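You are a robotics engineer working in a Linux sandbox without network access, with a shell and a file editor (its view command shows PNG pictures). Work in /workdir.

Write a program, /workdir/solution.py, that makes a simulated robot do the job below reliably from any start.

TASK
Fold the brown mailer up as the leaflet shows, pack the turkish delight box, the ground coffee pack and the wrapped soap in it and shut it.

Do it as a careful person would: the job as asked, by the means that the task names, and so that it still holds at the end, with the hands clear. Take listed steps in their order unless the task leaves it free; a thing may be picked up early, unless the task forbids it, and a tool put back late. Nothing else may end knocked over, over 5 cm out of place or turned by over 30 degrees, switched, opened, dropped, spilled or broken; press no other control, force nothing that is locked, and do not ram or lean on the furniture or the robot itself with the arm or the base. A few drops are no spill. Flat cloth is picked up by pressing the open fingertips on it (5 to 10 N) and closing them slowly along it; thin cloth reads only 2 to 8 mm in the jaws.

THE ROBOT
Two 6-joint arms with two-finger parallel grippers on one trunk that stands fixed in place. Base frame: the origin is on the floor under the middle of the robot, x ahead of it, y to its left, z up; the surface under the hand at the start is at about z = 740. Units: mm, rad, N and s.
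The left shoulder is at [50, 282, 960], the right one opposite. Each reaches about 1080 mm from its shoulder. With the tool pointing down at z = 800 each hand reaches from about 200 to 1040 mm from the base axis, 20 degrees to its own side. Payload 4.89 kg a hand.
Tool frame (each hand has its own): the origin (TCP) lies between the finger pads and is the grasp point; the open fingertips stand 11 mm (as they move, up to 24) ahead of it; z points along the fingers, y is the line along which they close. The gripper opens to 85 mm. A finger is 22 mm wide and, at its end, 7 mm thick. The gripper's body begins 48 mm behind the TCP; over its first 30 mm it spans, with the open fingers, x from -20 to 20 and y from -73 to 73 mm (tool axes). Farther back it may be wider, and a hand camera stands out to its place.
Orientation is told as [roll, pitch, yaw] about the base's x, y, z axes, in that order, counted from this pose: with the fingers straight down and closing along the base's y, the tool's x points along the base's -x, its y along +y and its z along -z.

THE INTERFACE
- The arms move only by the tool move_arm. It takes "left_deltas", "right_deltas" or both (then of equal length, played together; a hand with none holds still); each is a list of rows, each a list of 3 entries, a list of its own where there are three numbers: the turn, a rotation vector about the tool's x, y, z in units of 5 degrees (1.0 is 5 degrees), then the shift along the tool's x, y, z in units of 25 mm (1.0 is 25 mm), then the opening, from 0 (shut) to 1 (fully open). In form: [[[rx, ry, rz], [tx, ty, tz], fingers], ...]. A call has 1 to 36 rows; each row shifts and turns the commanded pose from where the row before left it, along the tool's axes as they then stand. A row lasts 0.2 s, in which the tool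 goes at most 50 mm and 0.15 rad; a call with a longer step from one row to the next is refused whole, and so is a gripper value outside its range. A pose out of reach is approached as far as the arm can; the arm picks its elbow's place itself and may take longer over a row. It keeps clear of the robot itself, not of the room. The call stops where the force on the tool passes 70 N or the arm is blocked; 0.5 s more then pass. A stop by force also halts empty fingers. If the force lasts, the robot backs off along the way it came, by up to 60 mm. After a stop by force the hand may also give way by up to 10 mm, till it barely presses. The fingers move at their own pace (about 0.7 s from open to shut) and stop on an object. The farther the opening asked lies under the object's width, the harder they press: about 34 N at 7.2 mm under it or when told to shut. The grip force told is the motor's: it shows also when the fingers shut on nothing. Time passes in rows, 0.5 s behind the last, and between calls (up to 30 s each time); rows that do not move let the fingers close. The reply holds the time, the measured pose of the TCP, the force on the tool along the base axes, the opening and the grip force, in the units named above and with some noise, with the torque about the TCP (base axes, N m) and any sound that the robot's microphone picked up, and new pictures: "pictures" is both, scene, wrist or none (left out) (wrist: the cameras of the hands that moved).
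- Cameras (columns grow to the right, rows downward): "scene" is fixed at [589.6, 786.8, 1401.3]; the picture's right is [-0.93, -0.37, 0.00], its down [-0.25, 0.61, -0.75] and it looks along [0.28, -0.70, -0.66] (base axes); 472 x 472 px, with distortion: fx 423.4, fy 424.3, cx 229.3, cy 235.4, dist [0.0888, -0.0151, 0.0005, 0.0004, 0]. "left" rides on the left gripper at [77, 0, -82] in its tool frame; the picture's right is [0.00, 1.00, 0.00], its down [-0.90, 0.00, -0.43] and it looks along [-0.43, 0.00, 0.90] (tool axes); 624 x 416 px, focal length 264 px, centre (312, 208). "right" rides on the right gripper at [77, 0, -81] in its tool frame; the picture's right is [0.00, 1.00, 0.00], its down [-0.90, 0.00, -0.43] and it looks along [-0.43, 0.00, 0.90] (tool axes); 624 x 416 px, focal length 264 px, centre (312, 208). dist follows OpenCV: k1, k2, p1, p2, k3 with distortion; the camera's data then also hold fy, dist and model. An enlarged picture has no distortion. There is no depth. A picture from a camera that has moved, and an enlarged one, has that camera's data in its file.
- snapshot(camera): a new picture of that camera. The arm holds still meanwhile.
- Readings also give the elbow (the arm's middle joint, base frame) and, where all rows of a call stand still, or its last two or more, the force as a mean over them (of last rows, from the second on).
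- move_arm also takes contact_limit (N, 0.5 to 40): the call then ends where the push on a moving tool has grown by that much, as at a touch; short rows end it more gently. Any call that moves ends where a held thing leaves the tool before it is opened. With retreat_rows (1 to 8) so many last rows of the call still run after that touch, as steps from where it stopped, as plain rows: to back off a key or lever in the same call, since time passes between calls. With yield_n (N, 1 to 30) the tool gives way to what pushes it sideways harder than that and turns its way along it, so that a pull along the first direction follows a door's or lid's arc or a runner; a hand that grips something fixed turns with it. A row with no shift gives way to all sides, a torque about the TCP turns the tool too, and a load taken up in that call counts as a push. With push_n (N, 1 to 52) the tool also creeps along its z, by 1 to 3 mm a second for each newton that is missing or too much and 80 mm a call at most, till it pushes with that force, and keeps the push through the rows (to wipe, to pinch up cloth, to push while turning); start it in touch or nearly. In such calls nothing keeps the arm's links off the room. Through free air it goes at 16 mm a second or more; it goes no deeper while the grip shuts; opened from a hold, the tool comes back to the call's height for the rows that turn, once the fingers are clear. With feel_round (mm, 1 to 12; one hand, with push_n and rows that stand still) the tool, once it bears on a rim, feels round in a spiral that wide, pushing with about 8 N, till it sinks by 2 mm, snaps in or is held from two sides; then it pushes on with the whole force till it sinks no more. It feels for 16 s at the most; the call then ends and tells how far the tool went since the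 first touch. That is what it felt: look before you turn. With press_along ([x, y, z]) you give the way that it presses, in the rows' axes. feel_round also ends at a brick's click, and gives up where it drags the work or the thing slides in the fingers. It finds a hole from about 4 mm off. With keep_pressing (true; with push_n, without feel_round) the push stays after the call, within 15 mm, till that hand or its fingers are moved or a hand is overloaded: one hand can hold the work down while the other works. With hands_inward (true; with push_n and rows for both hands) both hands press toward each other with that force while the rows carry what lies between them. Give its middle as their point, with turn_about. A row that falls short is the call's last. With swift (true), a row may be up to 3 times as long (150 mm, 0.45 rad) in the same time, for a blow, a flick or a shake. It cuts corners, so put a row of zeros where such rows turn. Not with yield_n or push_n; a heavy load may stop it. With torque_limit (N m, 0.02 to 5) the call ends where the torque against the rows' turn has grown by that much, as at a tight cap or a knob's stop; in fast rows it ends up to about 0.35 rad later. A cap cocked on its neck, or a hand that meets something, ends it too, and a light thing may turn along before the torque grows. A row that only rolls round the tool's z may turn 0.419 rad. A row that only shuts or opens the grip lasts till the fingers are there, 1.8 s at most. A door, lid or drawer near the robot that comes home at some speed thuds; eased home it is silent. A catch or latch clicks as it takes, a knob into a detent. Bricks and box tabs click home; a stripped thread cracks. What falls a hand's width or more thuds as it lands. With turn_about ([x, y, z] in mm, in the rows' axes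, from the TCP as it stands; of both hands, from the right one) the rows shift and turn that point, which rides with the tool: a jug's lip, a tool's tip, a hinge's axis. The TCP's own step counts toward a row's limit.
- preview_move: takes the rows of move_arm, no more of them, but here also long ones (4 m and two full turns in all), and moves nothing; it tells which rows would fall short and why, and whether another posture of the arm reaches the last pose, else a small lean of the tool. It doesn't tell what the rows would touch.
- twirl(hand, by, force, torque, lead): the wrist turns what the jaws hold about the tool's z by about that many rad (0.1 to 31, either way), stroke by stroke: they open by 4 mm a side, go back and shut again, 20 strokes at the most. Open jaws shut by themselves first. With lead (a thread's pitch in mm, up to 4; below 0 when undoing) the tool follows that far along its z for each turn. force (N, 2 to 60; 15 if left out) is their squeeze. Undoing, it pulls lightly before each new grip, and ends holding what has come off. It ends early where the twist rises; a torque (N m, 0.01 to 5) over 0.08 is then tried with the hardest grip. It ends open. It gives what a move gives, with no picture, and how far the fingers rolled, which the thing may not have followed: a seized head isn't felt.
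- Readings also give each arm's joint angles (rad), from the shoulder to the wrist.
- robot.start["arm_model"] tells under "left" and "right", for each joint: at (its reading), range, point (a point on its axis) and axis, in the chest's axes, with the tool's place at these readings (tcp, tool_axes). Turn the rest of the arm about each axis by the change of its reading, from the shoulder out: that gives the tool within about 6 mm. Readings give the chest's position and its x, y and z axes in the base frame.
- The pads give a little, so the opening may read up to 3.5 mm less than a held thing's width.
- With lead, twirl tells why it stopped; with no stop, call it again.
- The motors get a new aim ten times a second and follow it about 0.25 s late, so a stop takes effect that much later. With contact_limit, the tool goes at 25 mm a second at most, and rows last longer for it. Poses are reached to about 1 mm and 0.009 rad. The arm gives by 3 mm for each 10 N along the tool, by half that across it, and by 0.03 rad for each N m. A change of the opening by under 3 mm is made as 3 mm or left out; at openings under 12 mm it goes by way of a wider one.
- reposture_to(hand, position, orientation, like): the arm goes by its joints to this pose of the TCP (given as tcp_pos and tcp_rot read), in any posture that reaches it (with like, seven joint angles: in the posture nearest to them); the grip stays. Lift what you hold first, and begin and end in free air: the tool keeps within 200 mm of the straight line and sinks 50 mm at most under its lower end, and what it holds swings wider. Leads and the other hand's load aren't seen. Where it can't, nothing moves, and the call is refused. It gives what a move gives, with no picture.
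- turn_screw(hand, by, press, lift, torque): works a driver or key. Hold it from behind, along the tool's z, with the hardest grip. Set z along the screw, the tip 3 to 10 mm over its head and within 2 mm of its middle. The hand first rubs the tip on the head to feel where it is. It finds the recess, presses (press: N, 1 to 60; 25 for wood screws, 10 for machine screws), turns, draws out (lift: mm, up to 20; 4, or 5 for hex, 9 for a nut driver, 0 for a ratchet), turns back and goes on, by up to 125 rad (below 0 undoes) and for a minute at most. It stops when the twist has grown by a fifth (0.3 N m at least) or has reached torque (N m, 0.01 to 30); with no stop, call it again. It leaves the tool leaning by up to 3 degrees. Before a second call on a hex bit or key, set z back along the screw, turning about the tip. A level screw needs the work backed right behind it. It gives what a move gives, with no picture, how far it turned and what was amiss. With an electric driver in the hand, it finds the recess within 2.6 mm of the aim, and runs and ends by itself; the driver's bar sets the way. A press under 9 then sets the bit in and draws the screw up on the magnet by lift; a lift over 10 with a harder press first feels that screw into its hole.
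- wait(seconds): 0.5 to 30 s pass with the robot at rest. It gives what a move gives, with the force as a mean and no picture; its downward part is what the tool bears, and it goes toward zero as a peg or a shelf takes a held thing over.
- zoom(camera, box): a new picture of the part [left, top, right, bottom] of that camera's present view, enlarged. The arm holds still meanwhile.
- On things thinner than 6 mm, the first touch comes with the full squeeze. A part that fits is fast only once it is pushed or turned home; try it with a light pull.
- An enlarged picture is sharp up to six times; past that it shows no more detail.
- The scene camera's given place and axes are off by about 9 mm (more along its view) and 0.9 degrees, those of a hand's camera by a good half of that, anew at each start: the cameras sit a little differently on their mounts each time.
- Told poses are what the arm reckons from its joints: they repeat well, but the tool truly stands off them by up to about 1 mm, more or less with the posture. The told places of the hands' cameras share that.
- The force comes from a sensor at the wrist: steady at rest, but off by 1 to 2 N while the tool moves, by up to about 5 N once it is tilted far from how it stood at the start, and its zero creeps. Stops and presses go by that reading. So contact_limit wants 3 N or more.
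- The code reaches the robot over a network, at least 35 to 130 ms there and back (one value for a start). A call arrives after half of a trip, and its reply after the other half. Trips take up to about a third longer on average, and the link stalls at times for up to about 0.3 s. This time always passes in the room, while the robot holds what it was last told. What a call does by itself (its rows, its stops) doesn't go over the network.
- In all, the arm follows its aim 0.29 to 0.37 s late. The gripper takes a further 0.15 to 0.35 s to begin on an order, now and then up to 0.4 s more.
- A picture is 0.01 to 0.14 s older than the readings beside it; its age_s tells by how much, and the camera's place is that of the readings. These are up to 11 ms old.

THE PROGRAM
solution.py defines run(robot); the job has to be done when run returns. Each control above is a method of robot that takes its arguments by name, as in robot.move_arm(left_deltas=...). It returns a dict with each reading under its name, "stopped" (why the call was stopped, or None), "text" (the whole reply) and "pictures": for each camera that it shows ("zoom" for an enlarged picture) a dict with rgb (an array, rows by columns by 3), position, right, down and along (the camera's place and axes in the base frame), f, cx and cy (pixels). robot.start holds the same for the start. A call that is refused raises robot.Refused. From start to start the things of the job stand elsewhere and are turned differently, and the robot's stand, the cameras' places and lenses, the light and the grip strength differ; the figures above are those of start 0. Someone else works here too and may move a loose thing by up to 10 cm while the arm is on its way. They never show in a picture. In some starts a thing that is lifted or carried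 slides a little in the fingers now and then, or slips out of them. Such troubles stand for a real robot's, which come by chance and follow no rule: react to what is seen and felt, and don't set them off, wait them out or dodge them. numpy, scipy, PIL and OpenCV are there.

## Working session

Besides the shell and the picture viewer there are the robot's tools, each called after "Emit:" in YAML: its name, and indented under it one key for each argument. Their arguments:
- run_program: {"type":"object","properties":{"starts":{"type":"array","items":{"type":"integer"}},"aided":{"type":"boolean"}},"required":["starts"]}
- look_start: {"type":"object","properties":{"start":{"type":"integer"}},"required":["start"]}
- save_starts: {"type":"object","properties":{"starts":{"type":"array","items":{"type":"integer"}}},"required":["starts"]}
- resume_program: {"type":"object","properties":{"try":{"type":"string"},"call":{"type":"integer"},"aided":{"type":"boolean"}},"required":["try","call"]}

Start 0 reads:
t: 0.0
left_tcp_pos: [649.3, 240.6, 975.5]
left_tcp_rot: [0.0, 0.0, -0.002]
left_wrist_force: [0.0, 0.0, 0.0]
left_wrist_torque: [0.0, 0.0, 0.0]
left_grip_width: 85.3
left_finger_force: 0.0
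left_joint angles: [0.075, 0.328, 0.0, 1.621, 1.95, 1.571, 0.075]
left_elbow: [196.0, 403.0, 1362.0]
right_tcp_pos: [622.9, -181.8, 994.8]
right_tcp_rot: [-0.002, 0.002, -0.002]
right_wrist_force: [0.0, 0.0, 0.0]
right_wrist_torque: [0.0, 0.0, 0.0]
right_grip_width: 85.3
right_finger_force: 0.0
right_joint angles: [0.18, 0.302, 0.0, 1.602, 1.904, 1.573, 0.182]
right_elbow: [182.9, -390.0, 1366.0]
chest position: [-0.1, -0.1, 960.0]
chest axes: [[1.0, 0.0, 0.0], [0.0, 1.0, 0.0], [0.0, 0.0, 1.0]]
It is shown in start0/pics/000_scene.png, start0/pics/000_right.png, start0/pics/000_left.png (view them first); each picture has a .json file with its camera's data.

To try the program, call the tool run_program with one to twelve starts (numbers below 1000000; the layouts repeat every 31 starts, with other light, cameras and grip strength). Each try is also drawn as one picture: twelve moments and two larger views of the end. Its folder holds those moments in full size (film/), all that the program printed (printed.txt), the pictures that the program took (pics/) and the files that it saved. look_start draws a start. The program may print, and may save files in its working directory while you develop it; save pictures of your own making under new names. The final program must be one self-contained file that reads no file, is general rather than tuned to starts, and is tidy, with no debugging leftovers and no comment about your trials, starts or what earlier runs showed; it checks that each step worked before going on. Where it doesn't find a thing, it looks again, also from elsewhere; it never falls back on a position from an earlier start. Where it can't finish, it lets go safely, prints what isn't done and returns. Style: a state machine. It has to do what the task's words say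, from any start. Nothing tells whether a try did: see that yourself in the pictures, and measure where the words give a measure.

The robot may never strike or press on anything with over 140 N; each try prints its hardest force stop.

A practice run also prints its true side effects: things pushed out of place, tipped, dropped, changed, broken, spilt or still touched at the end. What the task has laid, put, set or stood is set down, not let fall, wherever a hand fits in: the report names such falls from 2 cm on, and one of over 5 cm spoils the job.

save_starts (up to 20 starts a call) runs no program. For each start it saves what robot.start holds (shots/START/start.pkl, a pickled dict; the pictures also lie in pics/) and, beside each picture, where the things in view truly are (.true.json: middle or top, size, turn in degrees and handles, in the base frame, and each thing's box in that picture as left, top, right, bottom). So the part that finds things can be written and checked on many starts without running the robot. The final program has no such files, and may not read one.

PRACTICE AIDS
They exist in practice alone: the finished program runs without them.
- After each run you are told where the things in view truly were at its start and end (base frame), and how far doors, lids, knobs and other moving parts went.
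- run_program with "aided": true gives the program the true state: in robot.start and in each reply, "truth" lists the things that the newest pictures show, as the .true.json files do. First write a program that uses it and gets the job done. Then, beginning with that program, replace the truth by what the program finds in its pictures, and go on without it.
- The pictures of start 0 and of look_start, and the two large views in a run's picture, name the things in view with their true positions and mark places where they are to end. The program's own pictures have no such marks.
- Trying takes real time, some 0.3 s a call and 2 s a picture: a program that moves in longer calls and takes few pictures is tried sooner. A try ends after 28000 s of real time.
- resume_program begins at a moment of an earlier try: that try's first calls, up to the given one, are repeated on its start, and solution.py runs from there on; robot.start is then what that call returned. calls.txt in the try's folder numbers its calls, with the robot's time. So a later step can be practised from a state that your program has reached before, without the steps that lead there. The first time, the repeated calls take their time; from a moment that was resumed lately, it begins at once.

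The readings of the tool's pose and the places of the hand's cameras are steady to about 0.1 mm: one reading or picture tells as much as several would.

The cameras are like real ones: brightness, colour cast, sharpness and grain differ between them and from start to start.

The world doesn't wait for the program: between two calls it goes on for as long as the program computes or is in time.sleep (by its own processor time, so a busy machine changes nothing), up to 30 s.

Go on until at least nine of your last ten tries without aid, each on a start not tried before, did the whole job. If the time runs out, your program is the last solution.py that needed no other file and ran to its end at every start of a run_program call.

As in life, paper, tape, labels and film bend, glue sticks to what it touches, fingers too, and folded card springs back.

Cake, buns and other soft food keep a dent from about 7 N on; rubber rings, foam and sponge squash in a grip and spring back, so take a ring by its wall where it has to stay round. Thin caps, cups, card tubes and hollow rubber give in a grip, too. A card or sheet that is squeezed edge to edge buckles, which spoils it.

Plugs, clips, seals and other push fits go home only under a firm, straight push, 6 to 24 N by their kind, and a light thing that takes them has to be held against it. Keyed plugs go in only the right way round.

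```bash
cd /workdir; ls -laR . | head -60; cat start0/pics/*.json; nproc; free -g; python3 -V
```

```text
.:
total 16
drwxr-xr-x  4 agent agent 4096 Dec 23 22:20 .
drwxr-xr-x 22 root  root  4096 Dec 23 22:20 ..
drwxr-xr-x  2 agent agent 4096 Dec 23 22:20 pics
drwxr-xr-x  3 agent agent 4096 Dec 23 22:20 start0

./pics:
total 8
drwxr-xr-x 2 agent agent 4096 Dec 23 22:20 .
drwxr-xr-x 4 agent agent 4096 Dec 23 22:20 ..

./start0:
total 12
drwxr-xr-x 3 agent agent 4096 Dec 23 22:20 .
drwxr-xr-x 4 agent agent 4096 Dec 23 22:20 ..
drwxr-xr-x 2 agent agent 4096 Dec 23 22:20 pics

./start0/pics:
total 1164
drwxr-xr-x 2 agent agent   4096 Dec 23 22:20 .
drwxr-xr-x 3 agent agent   4096 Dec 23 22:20 ..
-rw-r--r-- 1 agent agent    190 Jan  1  1970 000_left.json
-rw-r--r-- 1 agent agent 342200 Jan  1  1970 000_left.png
-rw-r--r-- 1 agent agent    191 Jan  1  1970 000_right.json
-rw-r--r-- 1 agent agent 448861 Jan  1  1970 000_right.png
-rw-r--r-- 1 agent agent    274 Jan  1  1970 000_scene.json
-rw-r--r-- 1 agent agent 376333 Jan  1  1970 000_scene.png
{"position": [572.5, 240.8, 1056.9], "right": [0.0, 1.0, 0.0004], "down": [0.9026, -0.0002, 0.4303], "along": [0.4303, 0.0004, -0.9026], "f": 264.4, "cx": 312.0, "cy": 208.0, "age_s": 0.109}{"position": [546.5, -181.4, 1075.8], "right": [0.0005, 1.0, -0.0008], "down": [0.903, -0.0, 0.4297], "along": [0.4297, -0.0009, -0.903], "f": 264.4, "cx": 312.0, "cy": 208.0, "age_s": 0.129}{"position": [589.6, 786.8, 1401.3], "right": [-0.9273, -0.3742, 0.0], "down": [-0.2455, 0.6083, -0.7548], "along": [0.2824, -0.6999, -0.656], "f": 423.4, "cx": 229.3, "cy": 235.4, "fy": 424.3, "dist": [0.0888, -0.0151, 0.0005, 0.0004, 0], "model": "radial", "age_s": 0.098}2
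               total        used        free      shared  buff/cache   available
Mem:               3           0           3           0           0           3
Swap:              0           0           0
Python 3.13.15
```

View /workdir/start0/pics/000_scene.png

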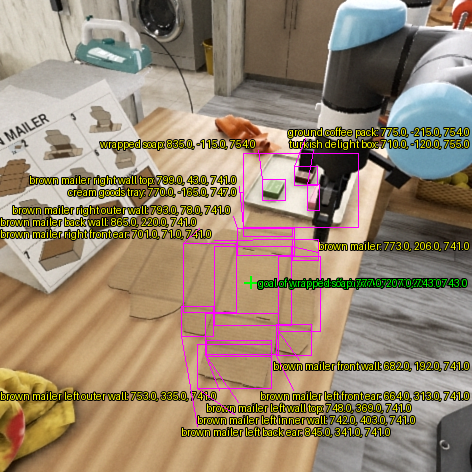

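View /workdir/start0/pics/000_left.png

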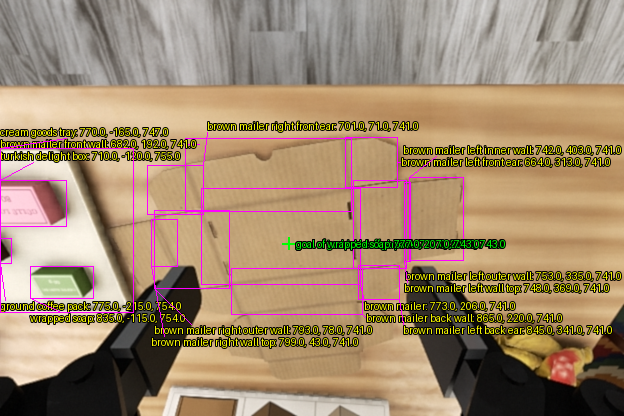

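View /workdir/start0/pics/000_right.png

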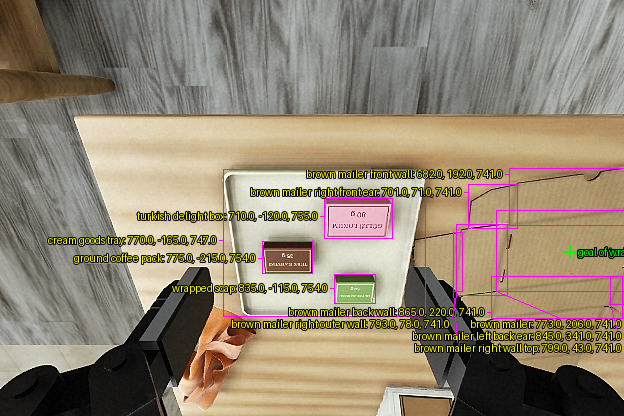

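Emit:
save_starts:
  starts: [0,1,2,3,4,5,6,7,8,9,10,11,12,13,14,15,16,17,18,19]

```text
shots/0: start.pkl, pics/000_scene.true.json, pics/000_right.true.json, pics/000_left.true.json
shots/1: start.pkl, pics/000_scene.true.json, pics/000_right.true.json, pics/000_left.true.json
shots/2: start.pkl, pics/000_scene.true.json, pics/000_right.true.json, pics/000_left.true.json
shots/3: start.pkl, pics/000_scene.true.json, pics/000_right.true.json, pics/000_left.true.json
shots/4: start.pkl, pics/000_scene.true.json, pics/000_right.true.json, pics/000_left.true.json
shots/5: start.pkl, pics/000_scene.true.json, pics/000_right.true.json, pics/000_left.true.json
shots/6: start.pkl, pics/000_scene.true.json, pics/000_right.true.json, pics/000_left.true.json
shots/7: start.pkl, pics/000_scene.true.json, pics/000_right.true.json, pics/000_left.true.json
shots/8: start.pkl, pics/000_scene.true.json, pics/000_right.true.json, pics/000_left.true.json
shots/9: start.pkl, pics/000_scene.true.json, pics/000_right.true.json, pics/000_left.true.json
shots/10: start.pkl, pics/000_scene.true.json, pics/000_right.true.json, pics/000_left.true.json
shots/11: start.pkl, pics/000_scene.true.json, pics/000_right.true.json, pics/000_left.true.json
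shots/12: start.pkl, pics/000_scene.true.json, pics/000_right.true.json, pics/000_left.true.json
shots/13: start.pkl, pics/000_scene.true.json, pics/000_right.true.json, pics/000_left.true.json
shots/14: start.pkl, pics/000_scene.true.json, pics/000_right.true.json, pics/000_left.true.json
shots/15: start.pkl, pics/000_scene.true.json, pics/000_right.true.json, pics/000_left.true.json
shots/16: start.pkl, pics/000_scene.true.json, pics/000_right.true.json, pics/000_left.true.json
shots/17: start.pkl, pics/000_scene.true.json, pics/000_right.true.json, pics/000_left.true.json
shots/18: start.pkl, pics/000_scene.true.json, pics/000_right.true.json, pics/000_left.true.json
shots/19: start.pkl, pics/000_scene.true.json, pics/000_right.true.json, pics/000_left.true.json
```

```bash
cd /workdir; ls -R shots | head -40; cat shots/0/pics/*scene*.true.json
```

```text
shots:
0
1
10
11
12
13
14
15
16
17
18
19
2
3
4
5
6
7
8
9

shots/0:
pics
start.pkl

shots/0/pics:
000_left.json
000_left.png
000_left.true.json
000_right.json
000_right.png
000_right.true.json
000_scene.json
000_scene.png
000_scene.true.json

shots/1:
pics
start.pkl
{"time_s": 0.0, "things": [{"name": "brown mailer", "centre": [773.0, 206.0, 741.0], "size": [196.0, 123.0, 3.0], "yaw": -81.0, "tilt": 0, "foot_top_z": [740.0, 743.0], "box": [214, 246, 291, 325]}, {"name": "turkish delight box", "centre": [710.0, -120.0, 755.0], "size": [85.0, 52.0, 22.0], "yaw": -90.0, "tilt": 0, "foot_top_z": [744.0, 766.0], "box": [307, 184, 319, 210]}, {"name": "brown mailer inside", "top": [777.0, 207.0, 743.0], "size": [152.0, 96.0], "yaw": -81.0}, {"name": "ground coffee pack", "centre": [775.0, -215.0, 754.0], "size": [70.0, 45.0, 20.0], "yaw": -90.0, "tilt": 0, "foot_top_z": [744.0, 764.0], "box": [294, 166, 317, 185]}, {"name":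 "wrapped soap", "centre": [835.0, -115.0, 754.0], "size": [60.0, 42.0, 20.0], "yaw": -90.0, "tilt": 0, "foot_top_z": [744.0, 764.0], "box": [262, 179, 285, 200]}, {"name": "brown mailer front wall", "centre": [682.0, 192.0, 741.0], "moves": "turns", "axis": [-0.15, 0.99, 0.0], "pivot": [712.0, 197.0, 741.0], "now": 0.0, "shut_open": [90.0, 0.0], "box": [278, 256, 320, 331]}, {"name": "brown mailer left front ear", "centre": [664.0, 313.0, 741.0], "handles": [[664.0, 335.0, 741.0]], "moves": "turns", "axis": [0.99, 0.15, 0.0], "pivot": [666.0, 285.0, 741.0], "now": -0.0, "shut_open": [90.0, 0.0], "box": [276, 324, 311, 355]}, {"name": "brown mailer left outer wall", "centre": [753.0, 335.0, 741.0], "moves": "turns", "axis": [0.99, 0.15, 0.0], "pivot": [758.0, 303.0, 741.0], "now": 0.0, "shut_open": [90.0, 0.0], "box": [205, 313, 278, 354]}, {"name": "brown mailer left wall top", "centre": [748.0, 369.0, 741.0], "moves": "turns", "axis": [0.99, 0.15, 0.0], "pivot": [748.0, 365.0, 741.0], "now": 0.0, "shut_open": [90.0, 0.0], "box": [206, 340, 271, 356]}, {"name": "cream goods tray", "centre": [770.0, -165.0, 747.0], "size": [260.0, 250.0, 14.0], "yaw": -90.0, "tilt": 0, "foot_top_z": [740.0, 754.0], "box": [243, 153, 358, 227]}, {"name": "brown mailer right front ear", "centre": [701.0, 71.0, 741.0], "handles": [[709.0, 50.0, 741.0]], "moves": "turns", "axis": [-0.99, -0.15, 0.0], "pivot": [695.0, 98.0, 741.0], "now": -0.0, "shut_open": [90.0, 0.0], "box": [292, 239, 318, 260]}, {"name": "brown mailer left inner wall", "centre": [742.0, 403.0, 741.0], "handles": [[739.0, 426.0, 741.0]], "moves": "turns", "axis": [0.99, 0.15, 0.0], "pivot": [747.0, 372.0, 741.0], "now": 0.0, "shut_open": [90.0, 0.0], "box": [197, 344, 271, 388]}, {"name": "brown mailer back wall", "centre":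 [865.0, 220.0, 741.0], "moves": "turns", "axis": [0.15, -0.99, 0.0], "pivot": [834.0, 216.0, 741.0], "now": -0.0, "shut_open": [90.0, 0.0], "box": [183, 243, 236, 312]}, {"name": "brown mailer right outer wall", "centre": [793.0, 78.0, 741.0], "moves": "turns", "axis": [-0.99, -0.15, 0.0], "pivot": [788.0, 109.0, 741.0], "now": 0.0, "shut_open": [90.0, 0.0], "box": [237, 228, 294, 255]}, {"name": "brown mailer left back ear", "centre": [845.0, 341.0, 741.0], "handles": [[838.0, 362.0, 741.0]], "moves": "turns", "axis": [0.99, 0.15, 0.0], "pivot": [851.0, 314.0, 741.0], "now": 0.0, "shut_open": [90.0, 0.0], "box": [181, 306, 213, 336]}, {"name": "brown mailer right wall top", "centre": [799.0, 43.0, 741.0], "moves": "turns", "axis": [-0.99, -0.15, 0.0], "pivot": [798.0, 47.0, 741.0], "now": 0.0, "shut_open": [90.0, 0.0], "box": [243, 227, 292, 236]}]}
```

```bash
cd /workdir; python3 - <<'E'
import json,glob,pickle
for s in [0,1]:
    seen={}
    for f in sorted(glob.glob(f'shots/{s}/pics/*.true.json')):
        for t in json.load(open(f))['things']:
            t.pop('box',None)
            seen.setdefault(t['name'],t)
    for k,v in seen.items(): print(v)
    print()
d=pickle.load(open('shots/0/start.pkl','rb'))
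for k,v in d.items():
    if k!='pictures': print(k,v)
print({k:list(v.keys()) for k,v in d['pictures'].items()})
E
```

```text
{'name': 'brown mailer', 'centre': [773.0, 206.0, 741.0], 'size': [196.0, 123.0, 3.0], 'yaw': -81.0, 'tilt': 0, 'foot_top_z': [740.0, 743.0]}
{'name': 'turkish delight box', 'centre': [710.0, -120.0, 755.0], 'size': [85.0, 52.0, 22.0], 'yaw': -90.0, 'tilt': 0, 'foot_top_z': [744.0, 766.0]}
{'name': 'brown mailer inside', 'top': [777.0, 207.0, 743.0], 'size': [152.0, 96.0], 'yaw': -81.0}
{'name': 'ground coffee pack', 'centre': [775.0, -215.0, 754.0], 'size': [70.0, 45.0, 20.0], 'yaw': -90.0, 'tilt': 0, 'foot_top_z': [744.0, 764.0]}
{'name': 'wrapped soap', 'centre': [835.0, -115.0, 754.0], 'size': [60.0, 42.0, 20.0], 'yaw': -90.0, 'tilt': 0, 'foot_top_z': [744.0, 764.0]}
{'name': 'brown mailer front wall', 'centre': [682.0, 192.0, 741.0], 'moves': 'turns', 'axis': [-0.15, 0.99, 0.0], 'pivot': [712.0, 197.0, 741.0], 'now': 0.0, 'shut_open': [90.0, 0.0]}
{'name': 'brown mailer left front ear', 'centre': [664.0, 313.0, 741.0], 'handles': [[664.0, 335.0, 741.0]], 'moves': 'turns', 'axis': [0.99, 0.15, 0.0], 'pivot': [666.0, 285.0, 741.0], 'now': -0.0, 'shut_open': [90.0, 0.0]}
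{'name': 'brown mailer left outer wall', 'centre': [753.0, 335.0, 741.0], 'moves': 'turns', 'axis': [0.99, 0.15, 0.0], 'pivot': [758.0, 303.0, 741.0], 'now': 0.0, 'shut_open': [90.0, 0.0]}
{'name': 'brown mailer left wall top', 'centre': [748.0, 369.0, 741.0], 'moves': 'turns', 'axis': [0.99, 0.15, 0.0], 'pivot': [748.0, 365.0, 741.0], 'now': 0.0, 'shut_open': [90.0, 0.0]}
{'name': 'cream goods tray', 'centre': [770.0, -165.0, 747.0], 'size': [260.0, 250.0, 14.0], 'yaw': -90.0, 'tilt': 0, 'foot_top_z': [740.0, 754.0]}
{'name': 'brown mailer right front ear', 'centre': [701.0, 71.0, 741.0], 'handles': [[709.0, 50.0, 741.0]], 'moves': 'turns', 'axis': [-0.99, -0.15, 0.0], 'pivot': [695.0, 98.0, 741.0], 'now': -0.0, 'shut_open': [90.0, 0.0]}
{'name': 'brown mailer left inner wall', 'centre': [742.0, 403.0, 741.0], 'handles': [[739.0, 426.0, 741.0]], 'moves': 'turns', 'axis': [0.99, 0.15, 0.0], 'pivot': [747.0, 372.0, 741.0], 'now': 0.0, 'shut_open': [90.0, 0.0]}
{'name': 'brown mailer back wall', 'centre': [865.0, 220.0, 741.0], 'moves': 'turns', 'axis': [0.15, -0.99, 0.0], 'pivot': [834.0, 216.0, 741.0], 'now': -0.0, 'shut_open': [90.0, 0.0]}
{'name': 'brown mailer right outer wall', 'centre': [793.0, 78.0, 741.0], 'moves': 'turns', 'axis': [-0.99, -0.15, 0.0], 'pivot': [788.0, 109.0, 741.0], 'now': 0.0, 'shut_open': [90.0, 0.0]}
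{'name': 'brown mailer left back ear', 'centre': [845.0, 341.0, 741.0], 'handles': [[838.0, 362.0, 741.0]], 'moves': 'turns', 'axis': [0.99, 0.15, 0.0], 'pivot': [851.0, 314.0, 741.0], 'now': 0.0, 'shut_open': [90.0, 0.0]}
{'name': 'brown mailer right wall top', 'centre': [799.0, 43.0, 741.0], 'moves': 'turns', 'axis': [-0.99, -0.15, 0.0], 'pivot': [798.0, 47.0, 741.0], 'now': 0.0, 'shut_open': [90.0, 0.0]}

{'name': 'brown mailer', 'centre': [710.0, 271.0, 741.0], 'size': [196.0, 123.0, 3.0], 'yaw': -76.0, 'tilt': 0, 'foot_top_z': [740.0, 743.0]}
{'name': 'turkish delight box', 'centre': [710.0, -70.0, 755.0], 'size': [85.0, 52.0, 22.0], 'yaw': -90.0, 'tilt': 0, 'foot_top_z': [744.0, 766.0]}
{'name': 'brown mailer inside', 'top': [714.0, 272.0, 743.0], 'size': [152.0, 96.0], 'yaw': -76.0}
{'name': 'ground coffee pack', 'centre': [775.0, -165.0, 754.0], 'size': [70.0, 45.0, 20.0], 'yaw': -90.0, 'tilt': 0, 'foot_top_z': [744.0, 764.0]}
{'name': 'wrapped soap', 'centre': [835.0, -65.0, 754.0], 'size': [60.0, 42.0, 20.0], 'yaw': -90.0, 'tilt': 0, 'foot_top_z': [744.0, 764.0]}
{'name': 'brown mailer left front ear', 'centre': [591.0, 367.0, 741.0], 'handles': [[589.0, 389.0, 741.0]], 'moves': 'turns', 'axis': [0.97, 0.25, 0.0], 'pivot': [596.0, 340.0, 741.0], 'now': -0.0, 'shut_open': [90.0, 0.0]}
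{'name': 'brown mailer front wall', 'centre': [620.0, 248.0, 741.0], 'moves': 'turns', 'axis': [-0.25, 0.97, 0.0], 'pivot': [651.0, 256.0, 741.0], 'now': 0.0, 'shut_open': [90.0, 0.0]}
{'name': 'brown mailer left outer wall', 'centre': [678.0, 397.0, 741.0], 'moves': 'turns', 'axis': [0.97, 0.25, 0.0], 'pivot': [686.0, 366.0, 741.0], 'now': 0.0, 'shut_open': [90.0, 0.0]}
{'name': 'brown mailer left wall top', 'centre': [669.0, 431.0, 741.0], 'moves': 'turns', 'axis': [0.97, 0.25, 0.0], 'pivot': [670.0, 427.0, 741.0], 'now': 0.0, 'shut_open': [90.0, 0.0]}
{'name': 'brown mailer left inner wall', 'centre': [660.0, 464.0, 741.0], 'handles': [[655.0, 486.0, 741.0]], 'moves': 'turns', 'axis': [0.97, 0.25, 0.0], 'pivot': [668.0, 434.0, 741.0], 'now': 0.0, 'shut_open': [90.0, 0.0]}
{'name': 'brown mailer right front ear', 'centre': [652.0, 130.0, 741.0], 'handles': [[661.0, 109.0, 741.0]], 'moves': 'turns', 'axis': [-0.97, -0.25, 0.0], 'pivot': [643.0, 156.0, 741.0], 'now': -0.0, 'shut_open': [90.0, 0.0]}
{'name': 'brown mailer left back ear', 'centre': [768.0, 413.0, 741.0], 'handles': [[759.0, 433.0, 741.0]], 'moves': 'turns', 'axis': [0.97, 0.25, 0.0], 'pivot': [777.0, 386.0, 741.0], 'now': 0.0, 'shut_open': [90.0, 0.0]}
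{'name': 'brown mailer back wall', 'centre': [800.0, 294.0, 741.0], 'moves': 'turns', 'axis': [0.25, -0.97, 0.0], 'pivot': [770.0, 286.0, 741.0], 'now': -0.0, 'shut_open': [90.0, 0.0]}
{'name': 'brown mailer right outer wall', 'centre': [743.0, 145.0, 741.0], 'moves': 'turns', 'axis': [-0.97, -0.25, 0.0], 'pivot': [735.0, 176.0, 741.0], 'now': 0.0, 'shut_open': [90.0, 0.0]}
{'name': 'brown mailer right wall top', 'centre': [751.0, 111.0, 741.0], 'moves': 'turns', 'axis': [-0.97, -0.25, 0.0], 'pivot': [750.0, 115.0, 741.0], 'now': 0.0, 'shut_open': [90.0, 0.0]}
{'name': 'cream goods tray', 'centre': [770.0, -115.0, 747.0], 'size': [260.0, 250.0, 14.0], 'yaw': -90.0, 'tilt': 0, 'foot_top_z': [740.0, 754.0]}

stopped None
text t: 0.0
left_tcp_pos: [649.3, 240.6, 975.5]
left_tcp_rot: [0.0, 0.0, -0.002]
left_wrist_force: [0.0, 0.0, 0.0]
left_wrist_torque: [0.0, 0.0, 0.0]
left_grip_width: 85.3
left_finger_force: 0.0
left_joint angles: [0.075, 0.328, 0.0, 1.621, 1.95, 1.571, 0.075]
left_elbow: [196.0, 403.0, 1362.0]
right_tcp_pos: [622.9, -181.8, 994.8]
right_tcp_rot: [-0.002, 0.002, -0.002]
right_wrist_force: [0.0, 0.0, 0.0]
right_wrist_torque: [0.0, 0.0, 0.0]
right_grip_width: 85.3
right_finger_force: 0.0
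right_joint angles: [0.18, 0.302, 0.0, 1.602, 1.904, 1.573, 0.182]
right_elbow: [182.9, -390.0, 1366.0]
chest position: [-0.1, -0.1, 960.0]
chest axes: [[1.0, 0.0, 0.0], [0.0, 1.0, 0.0], [0.0, 0.0, 1.0]]
t 0.0
left_tcp_pos [649.3, 240.6, 975.5]
left_tcp_rot [0.0, 0.0, -0.002]
left_wrist_force [0.0, 0.0, 0.0]
left_wrist_torque [0.0, 0.0, 0.0]
left_grip_width 85.3
left_finger_force 0.0
left_joint angles [0.075, 0.328, 0.0, 1.621, 1.95, 1.571, 0.075]
left_elbow [196.0, 403.0, 1362.0]
right_tcp_pos [622.9, -181.8, 994.8]
right_tcp_rot [-0.002, 0.002, -0.002]
right_wrist_force [0.0, 0.0, 0.0]
right_wrist_torque [0.0, 0.0, 0.0]
right_grip_width 85.3
right_finger_force 0.0
right_joint angles [0.18, 0.302, 0.0, 1.602, 1.904, 1.573, 0.182]
right_elbow [182.9, -390.0, 1366.0]
chest position [-0.1, -0.1, 960.0]
chest axes [[1.0, 0.0, 0.0], [0.0, 1.0, 0.0], [0.0, 0.0, 1.0]]
arm_model {'left': {'at': [0.07592, 0.32777, 0.0, 1.62124, 1.94901, 1.5701, 0.07487], 'range': [[-2.96706, 2.96706], [-1.65806, 1.95477], [0.0, 0.0], [0.03491, 2.86234], [-1.15192, 4.76475], [-2.96706, 2.96706], [-3.05433, 3.05433]], 'point': [[60.0, 420.0, 0.0], [49.5, 282.4, 0.0], [49.5, 282.4, 0.0], [195.9, 402.6, 402.4], [559.2, 375.0, 257.6], [549.5, 248.4, 257.6], [649.2, 240.8, 157.6]], 'axis': [[0.0, 0.0, -1.0], [0.0758, 0.9971, 0.0], [0.0, 0.0, 0.0], [0.0758, 0.9971, 0.0], [-0.0758, -0.9971, 0.0], [0.9971, -0.0758, -0.0001], [0.0001, 0.0006, 1.0]], 'slides': [False, False, False, False, False, False, False], 'tcp': [649.2, 240.7, 15.5], 'tool_axes': [[-1.0, 0.0009, 0.0001], [0.0009, 1.0, -0.0006], [-0.0001, -0.0006, -1.0]]}, 'right': {'at': [0.17994, 0.30247, 0.0, 1.60308, 1.90398, 1.57202, 0.18117], 'range': [[-2.96706, 2.96706], [-1.65806, 1.95477], [0.0, 0.0], [0.03491, 2.86234], [-1.15192, 4.76475],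 [-2.96706, 2.96706], [-3.05433, 3.05433]], 'point': [[60.0, -420.0, 0.0], [35.3, -284.2, 0.0], [35.3, -284.2, 0.0], [183.3, -390.5, 405.7], [547.6, -324.2, 277.0], [524.8, -199.2, 277.0], [623.1, -181.5, 176.8]], 'axis': [[0.0, 0.0, 1.0], [-0.179, 0.9838, 0.0], [0.0, 0.0, 0.0], [-0.179, 0.9838, 0.0], [0.179, -0.9838, 0.0], [-0.9838, -0.179, 0.0014], [-0.0011, -0.0015, -1.0]], 'slides': [False, False, False, False, False, False, False], 'tcp': [622.9, -181.7, 34.8], 'tool_axes': [[-1.0, 0.0012, 0.0011], [0.0012, 1.0, -0.0015], [-0.0011, -0.0015, -1.0]]}}
{'scene': ['position', 'right', 'down', 'along', 'f', 'cx', 'cy', 'fy', 'dist', 'model', 'age_s', 'rgb'], 'right': ['position', 'right', 'down', 'along', 'f', 'cx', 'cy', 'age_s', 'rgb'], 'left': ['position', 'right', 'down', 'along', 'f', 'cx', 'cy', 'age_s', 'rgb']}
```

Emit:
save_starts:
  starts: [20,21,22,23,24,25,26,27,28,29,30]

```text
shots/20: start.pkl, pics/000_scene.true.json, pics/000_right.true.json, pics/000_left.true.json
shots/21: start.pkl, pics/000_scene.true.json, pics/000_right.true.json, pics/000_left.true.json
shots/22: start.pkl, pics/000_scene.true.json, pics/000_right.true.json, pics/000_left.true.json
shots/23: start.pkl, pics/000_scene.true.json, pics/000_right.true.json, pics/000_left.true.json
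shots/24: start.pkl, pics/000_scene.true.json, pics/000_right.true.json, pics/000_left.true.json
shots/25: start.pkl, pics/000_scene.true.json, pics/000_right.true.json, pics/000_left.true.json
shots/26: start.pkl, pics/000_scene.true.json, pics/000_right.true.json, pics/000_left.true.json
shots/27: start.pkl, pics/000_scene.true.json, pics/000_right.true.json, pics/000_left.true.json
shots/28: start.pkl, pics/000_scene.true.json, pics/000_right.true.json, pics/000_left.true.json
shots/29: start.pkl, pics/000_scene.true.json, pics/000_right.true.json, pics/000_left.true.json
shots/30: start.pkl, pics/000_scene.true.json, pics/000_right.true.json, pics/000_left.true.json
```

```bash
cd /workdir; python3 - <<'E'
import json,glob,pickle
import numpy as np, cv2
from PIL import Image
ims=[];L=[];R=[]
for s in range(31):
    seen={}
    for f in sorted(glob.glob(f'shots/{s}/pics/*.true.json')):
        for t in json.load(open(f))['things']:
            seen.setdefault(t['name'],t)
    d=pickle.load(open(f'shots/{s}/start.pkl','rb'))
    o=''
    for k,v in seen.items():
        if 'size' in v and 'centre' in v: o+=f" {k[:7]} {[int(x) for x in v['centre']]} {[int(x) for x in v['size']] if s<3 or 'mailer' in k else ''} {v['yaw']:.0f};"
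    print(s,o.replace(', ',','))
    ims.append(cv2.resize(d['pictures']['scene']['rgb'],(472,472)))
    L.append(d['pictures']['left']['rgb']);R.append(d['pictures']['right']['rgb'])
def mont(ims,c,name):
    ims=[cv2.resize(i,ims[0].shape[1::-1]) for i in ims]
    while len(ims)%c: ims.append(ims[0]*0)
    Image.fromarray(np.vstack([np.hstack(ims[i:i+c]) for i in range(0,len(ims),c)])).save(name)
mont(ims[:12],4,'m_scene.png');mont(L[:9],3,'m_left.png');mont(R[:9],3,'m_right.png')
E
```

```text
0  brown m [773,206,741] [196,123,3] -81; turkish [710,-120,755] [85,52,22] -90; ground  [775,-215,754] [70,45,20] -90; wrapped [835,-115,754] [60,42,20] -90; cream g [770,-165,747] [260,250,14] -90;
1  brown m [710,271,741] [196,123,3] -76; turkish [710,-70,755] [85,52,22] -90; ground  [775,-165,754] [70,45,20] -90; wrapped [835,-65,754] [60,42,20] -90; cream g [770,-115,747] [260,250,14] -90;
2  brown m [784,305,741] [196,123,3] -75; turkish [808,-17,755] [85,52,22] -92; ground  [869,-115,754] [70,45,20] -92; wrapped [933,-18,754] [60,42,20] -93; cream g [866,-65,747] [260,250,14] -92;
3  brown m [802,314,741] [196,123,3] -97; turkish [810,-20,755]  -90; ground  [875,-115,754]  -90; wrapped [935,-15,754]  -90; cream g [870,-65,747]  -90;
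4  brown m [754,233,741] [196,123,3] -102; turkish [762,-201,755]  3; ground  [854,-132,754]  3; wrapped [751,-77,754]  3; cream g [804,-139,747]  3;
5  brown m [690,270,741] [196,123,3] -88; turkish [685,-137,755]  -85; ground  [758,-227,754]  -85; wrapped [809,-122,754]  -85; cream g [749,-177,747]  -85;
6  brown m [751,210,741] [196,123,3] -51; turkish [772,-256,755]  88; ground  [711,-159,754]  88; wrapped [647,-256,754]  88; cream g [714,-209,747]  88;
7  brown m [746,204,741] [196,123,3] -58; turkish [714,-243,755]  9; ground  [797,-163,754]  9; wrapped [689,-120,754]  9; cream g [748,-176,747]  9;
8  brown m [780,209,741] [196,123,3] -68; turkish [710,-120,755]  -90; ground  [775,-215,754]  -90; wrapped [835,-115,754]  -90; cream g [770,-165,747]  -90;
9  brown m [764,306,741] [196,123,3] -75; turkish [758,-104,755]  -98; ground  [810,-207,754]  -98; wrapped [883,-115,754]  -98; cream g [812,-156,747]  -98;
10  brown m [760,156,741] [196,123,3] -61; turkish [731,-278,755]  -7; ground  [832,-224,754]  -7; wrapped [740,-153,754]  -7; cream g [782,-224,747]  -7;
11  brown m [735,217,741] [196,123,3] -97; turkish [710,-170,755]  -90; ground  [775,-265,754]  -90; wrapped [835,-165,754]  -90; cream g [770,-215,747]  -90;
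12  brown m [792,238,741] [196,123,3] -90; turkish [710,-120,755]  -90; ground  [775,-215,754]  -90; wrapped [835,-115,754]  -90; cream g [770,-165,747]  -90;
13  brown m [710,238,741] [196,123,3] -68; turkish [710,-120,755]  -90; ground  [775,-215,754]  -90; wrapped [835,-115,754]  -90; cream g [770,-165,747]  -90;
14  brown m [770,300,741] [196,123,3] -91; turkish [710,-120,755]  -90; ground  [775,-215,754]  -90; wrapped [835,-115,754]  -90; cream g [770,-165,747]  -90;
15  brown m [751,225,741] [196,123,3] -54; turkish [710,-120,755]  -90; ground  [775,-215,754]  -90; wrapped [835,-115,754]  -90; cream g [770,-165,747]  -90;
16  brown m [772,211,741] [196,123,3] -98; turkish [710,-120,755]  -90; ground  [775,-215,754]  -90; wrapped [835,-115,754]  -90; cream g [770,-165,747]  -90;
17  brown m [756,217,741] [196,123,3] -75; turkish [710,-120,755]  -90; ground  [775,-215,754]  -90; wrapped [835,-115,754]  -90; cream g [770,-165,747]  -90;
18  brown m [749,243,741] [196,123,3] -114; turkish [710,-120,755]  -90; ground  [775,-215,754]  -90; wrapped [835,-115,754]  -90;
19  brown m [734,331,741] [196,123,3] -60; turkish [661,-53,755]  -93; ground  [720,-151,754]  -93; wrapped [786,-55,754]  -93; cream g [718,-101,747]  -93;
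20  brown m [757,173,741] [196,123,3] -76; turkish [718,-198,755]  -82; ground  [796,-283,754]  -82; wrapped [842,-176,754]  -82; cream g [784,-234,747]  -82;
21  brown m [744,212,741] [196,123,3] -109; turkish [710,-170,755]  -90; ground  [775,-265,754]  -90; wrapped [835,-165,754]  -90;
22  brown m [742,226,741] [196,123,3] -83; turkish [710,-120,755]  -90; ground  [775,-215,754]  -90; wrapped [835,-115,754]  -90; cream g [770,-165,747]  -90;
23  brown m [738,239,741] [196,123,3] -76; turkish [760,-120,755]  -90; ground  [825,-215,754]  -90; wrapped [885,-115,754]  -90; cream g [820,-165,747]  -90;
24  brown m [781,277,741] [196,123,3] -71; turkish [710,-170,755]  -90; ground  [775,-265,754]  -90; wrapped [835,-165,754]  -90; cream g [770,-215,747]  -90;
25  brown m [804,272,741] [196,123,3] -72; turkish [760,-170,755]  -90; ground  [825,-265,754]  -90; wrapped [885,-165,754]  -90;
26  brown m [792,246,741] [196,123,3] -66; turkish [710,-170,755]  -90; ground  [775,-265,754]  -90; wrapped [835,-165,754]  -90; cream g [770,-215,747]  -90;
27  brown m [715,270,741] [196,123,3] -70; turkish [694,-221,755]  4; ground  [785,-151,754]  4; wrapped [681,-97,754]  4; cream g [735,-159,747]  4;
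28  brown m [755,305,741] [196,123,3] -88; turkish [710,-20,755]  -90; ground  [775,-115,754]  -90; wrapped [835,-15,754]  -90; cream g [770,-65,747]  -90;
29  brown m [706,209,741] [196,123,3] -60; turkish [709,-119,755]  -89; ground  [777,-212,754]  -89; wrapped [834,-111,754]  -89; cream g [770,-162,747]  -89;
30  brown m [726,171,741] [196,123,3] -82; turkish [673,-152,755]  -91; ground  [737,-248,754]  -91; wrapped [798,-148,754]  -91; cream g [733,-198,747]  -91;
```

View /workdir/m_scene.png

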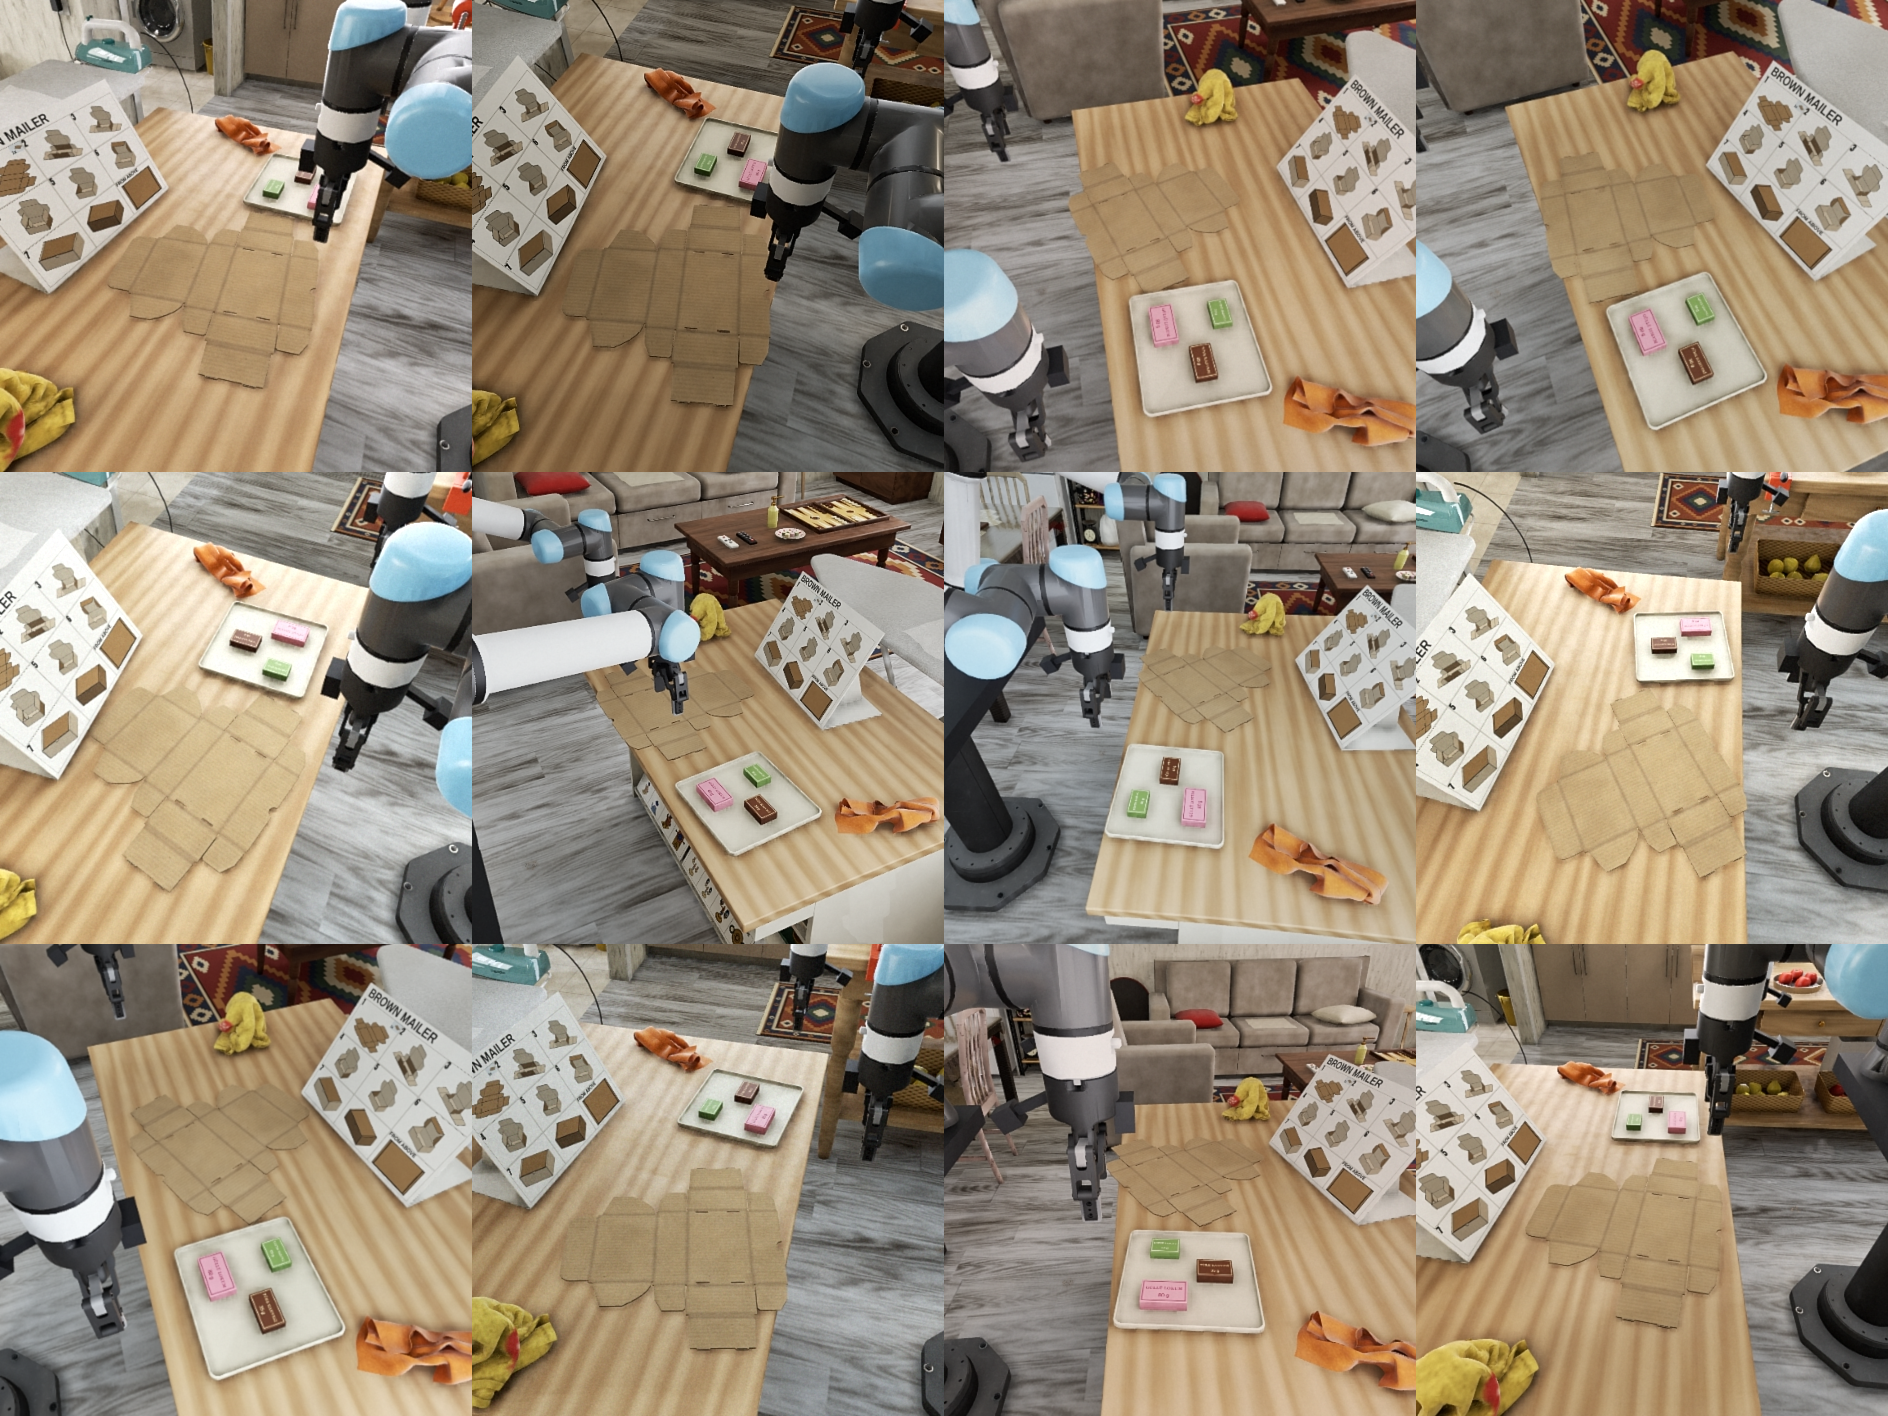

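View /workdir/m_left.png

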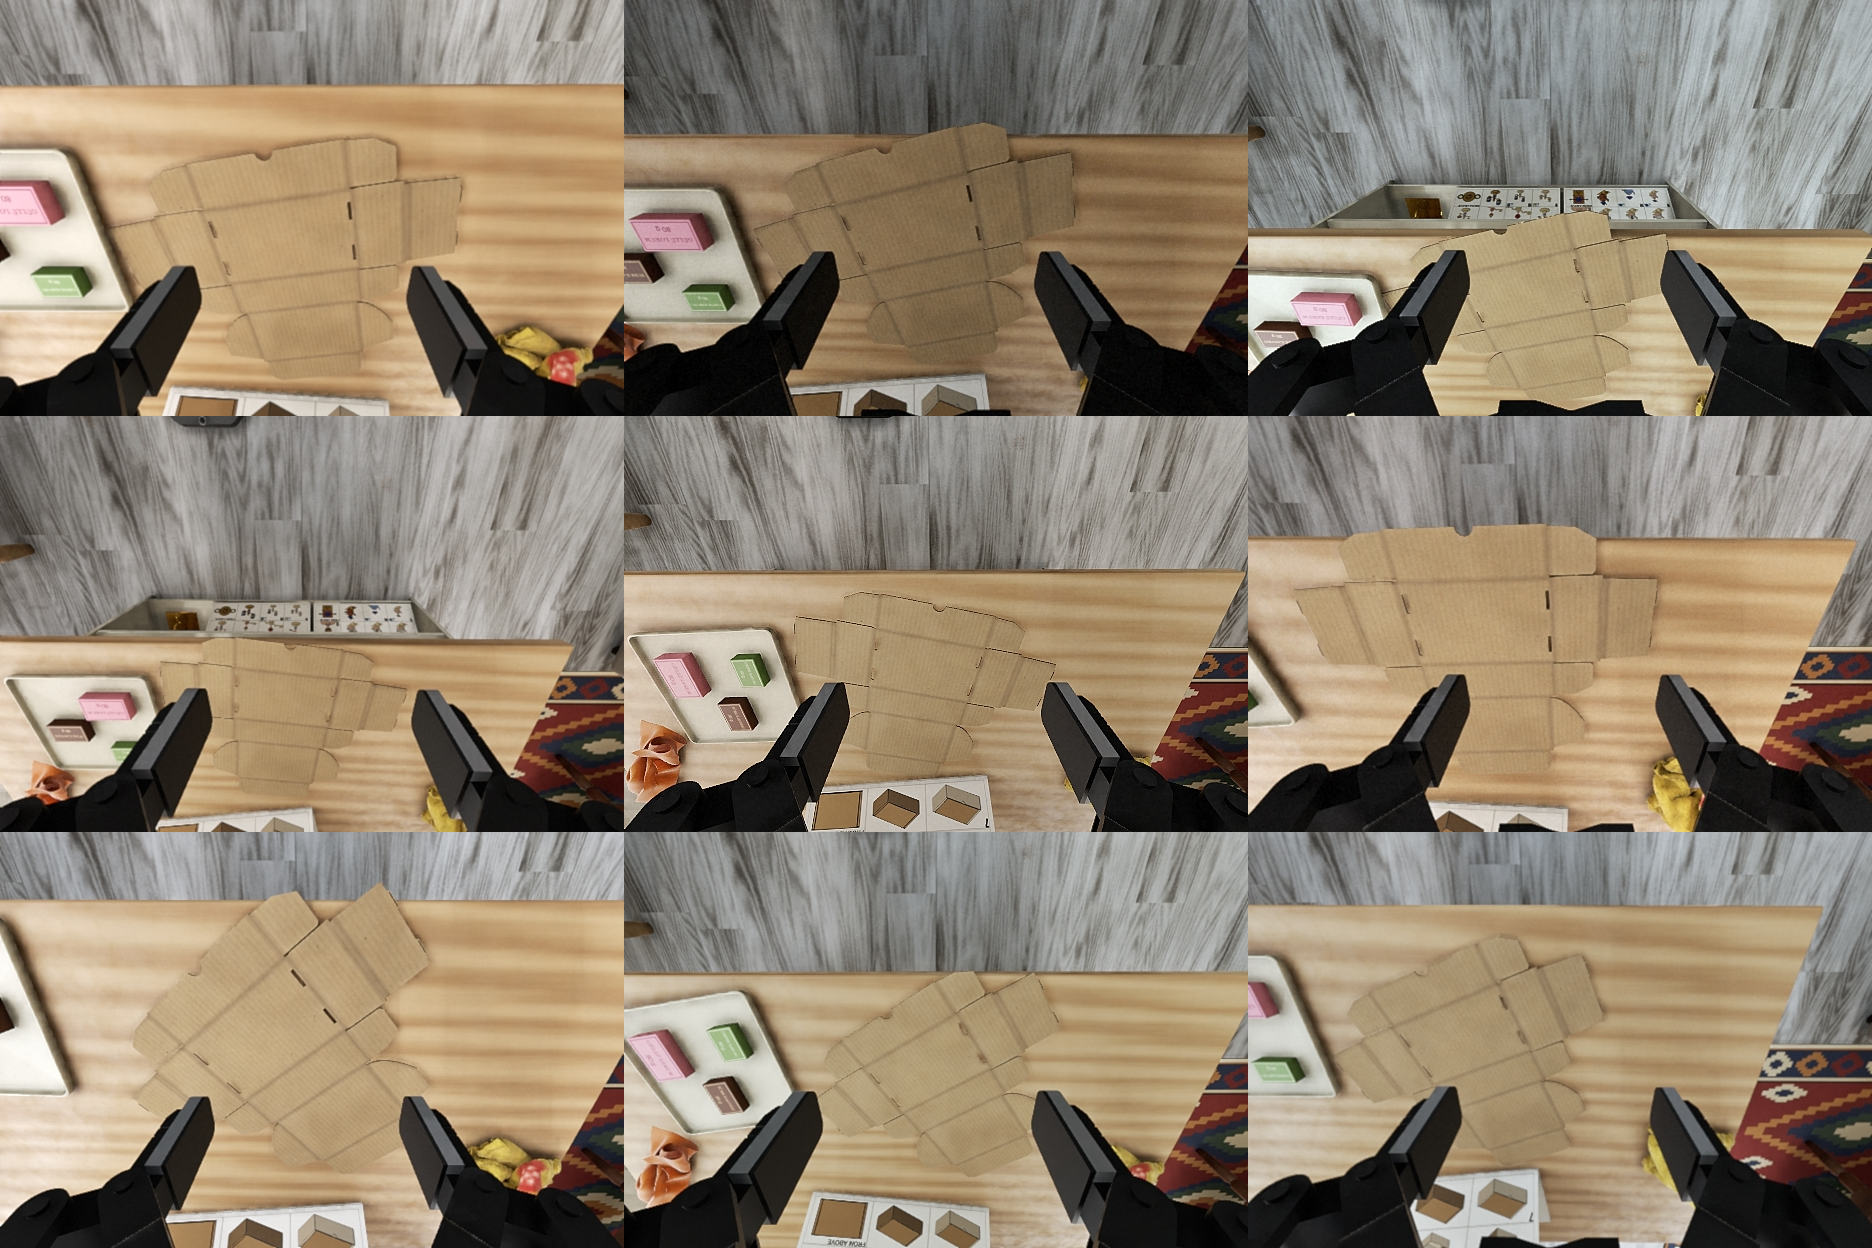

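```bash
cd /workdir; mkdir -p dev; cat > dev/lib0.py <<'E'
import numpy as np, cv2, pickle
from scipy.spatial.transform import Rotation as Rot
from PIL import Image
R0=np.diag([-1.,1.,-1.])
def rpy2R(r): return Rot.from_euler('xyz',r).as_matrix()@R0
def R2rpy(R): return Rot.from_matrix(R@R0).as_euler('xyz')
class Bot:
    def __init__(s,robot):
        s.r=robot; s.last=robot.start
        s.cmd={h:s.meas(h) for h in('left','right')}
        s.g={h:min(1,s.last[h+'_grip_width']/85) for h in('left','right')}
    def meas(s,h): return np.array(s.last[h+'_tcp_pos'],float),rpy2R(s.last[h+'_tcp_rot'])
    def rows(s,h,p,R,g,n):
        p0,Rc=s.cmd[h]; out=[]; rv=Rot.from_matrix(Rc.T@R).as_rotvec()/n; dp=(np.array(p)-p0)/n
        for i in range(n):
            out.append([list(rv/np.radians(5)),list(Rc.T@dp/25),g]); Rc=Rc@Rot.from_rotvec(rv).as_matrix()
        return out
    def go(s,h,p,R=None,g=None,step=40,**k):
        if R is None:R=s.cmd[h][1]
        if g is None:g=s.g[h]
        p=np.array(p,float)
        n=int(max(1,np.ceil(np.linalg.norm(p-s.cmd[h][0])/step),np.ceil(Rot.from_matrix(s.cmd[h][1].T@R).magnitude()/0.13)))
        s.last=s.r.move_arm(**{h+'_deltas':s.rows(h,p,R,g,n)},**k)
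        s.cmd[h]=(p,R); s.g[h]=g
        if s.last['stopped']: s.cmd[h]=s.meas(h)
        m=s.meas(h)
        print(h,'goal',p.round(1),'err',(m[0]-p).round(1),np.degrees(Rot.from_matrix(m[1]@R.T).as_rotvec()).round(1),'F',s.last[h+'_wrist_force'],'w',s.last[h+'_grip_width'],s.last['stopped'])
        return s.last
def save(pic,name):
    Image.fromarray(pic['rgb']).save(name+'.png'); pickle.dump(pic,open(name+'.pkl','wb'))
E
cat dev/lib0.py > solution.py; cat >> solution.py <<'E'
def run(robot):
    b=Bot(robot)
    print([t['name'] for t in robot.start['truth']] if 'truth' in robot.start else None)
    b.go('left',[850,200,1000],rpy2R([0,-0.6,0]))
    r=robot.snapshot(camera='left'); print(r['text'])
    r=robot.zoom(camera='left',box=[160,100,460,300]); print(r['text']); print(r['pictures']['zoom']['rgb'].shape)
    b.go('left',[900,200,1000],rpy2R([0,0,0]))
    r=robot.snapshot(camera='left'); print(r.get('truth'))
    r=robot.zoom(camera='left',box=[160,50,460,330]);
    b.go('left',[760,200,860],rpy2R([0,0,0]))
    r=robot.snapshot(camera='left')
    b.go('left',[760,200,860],rpy2R([0,0,0]),g=0)
    r=robot.snapshot(camera='left')
    r=robot.snapshot(camera='scene')
    r=robot.zoom(camera='scene',box=[200,100,330,260]);
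    r=robot.zoom(camera='scene',box=[0,70,180,300]);
E
```

```text
(no output)
```

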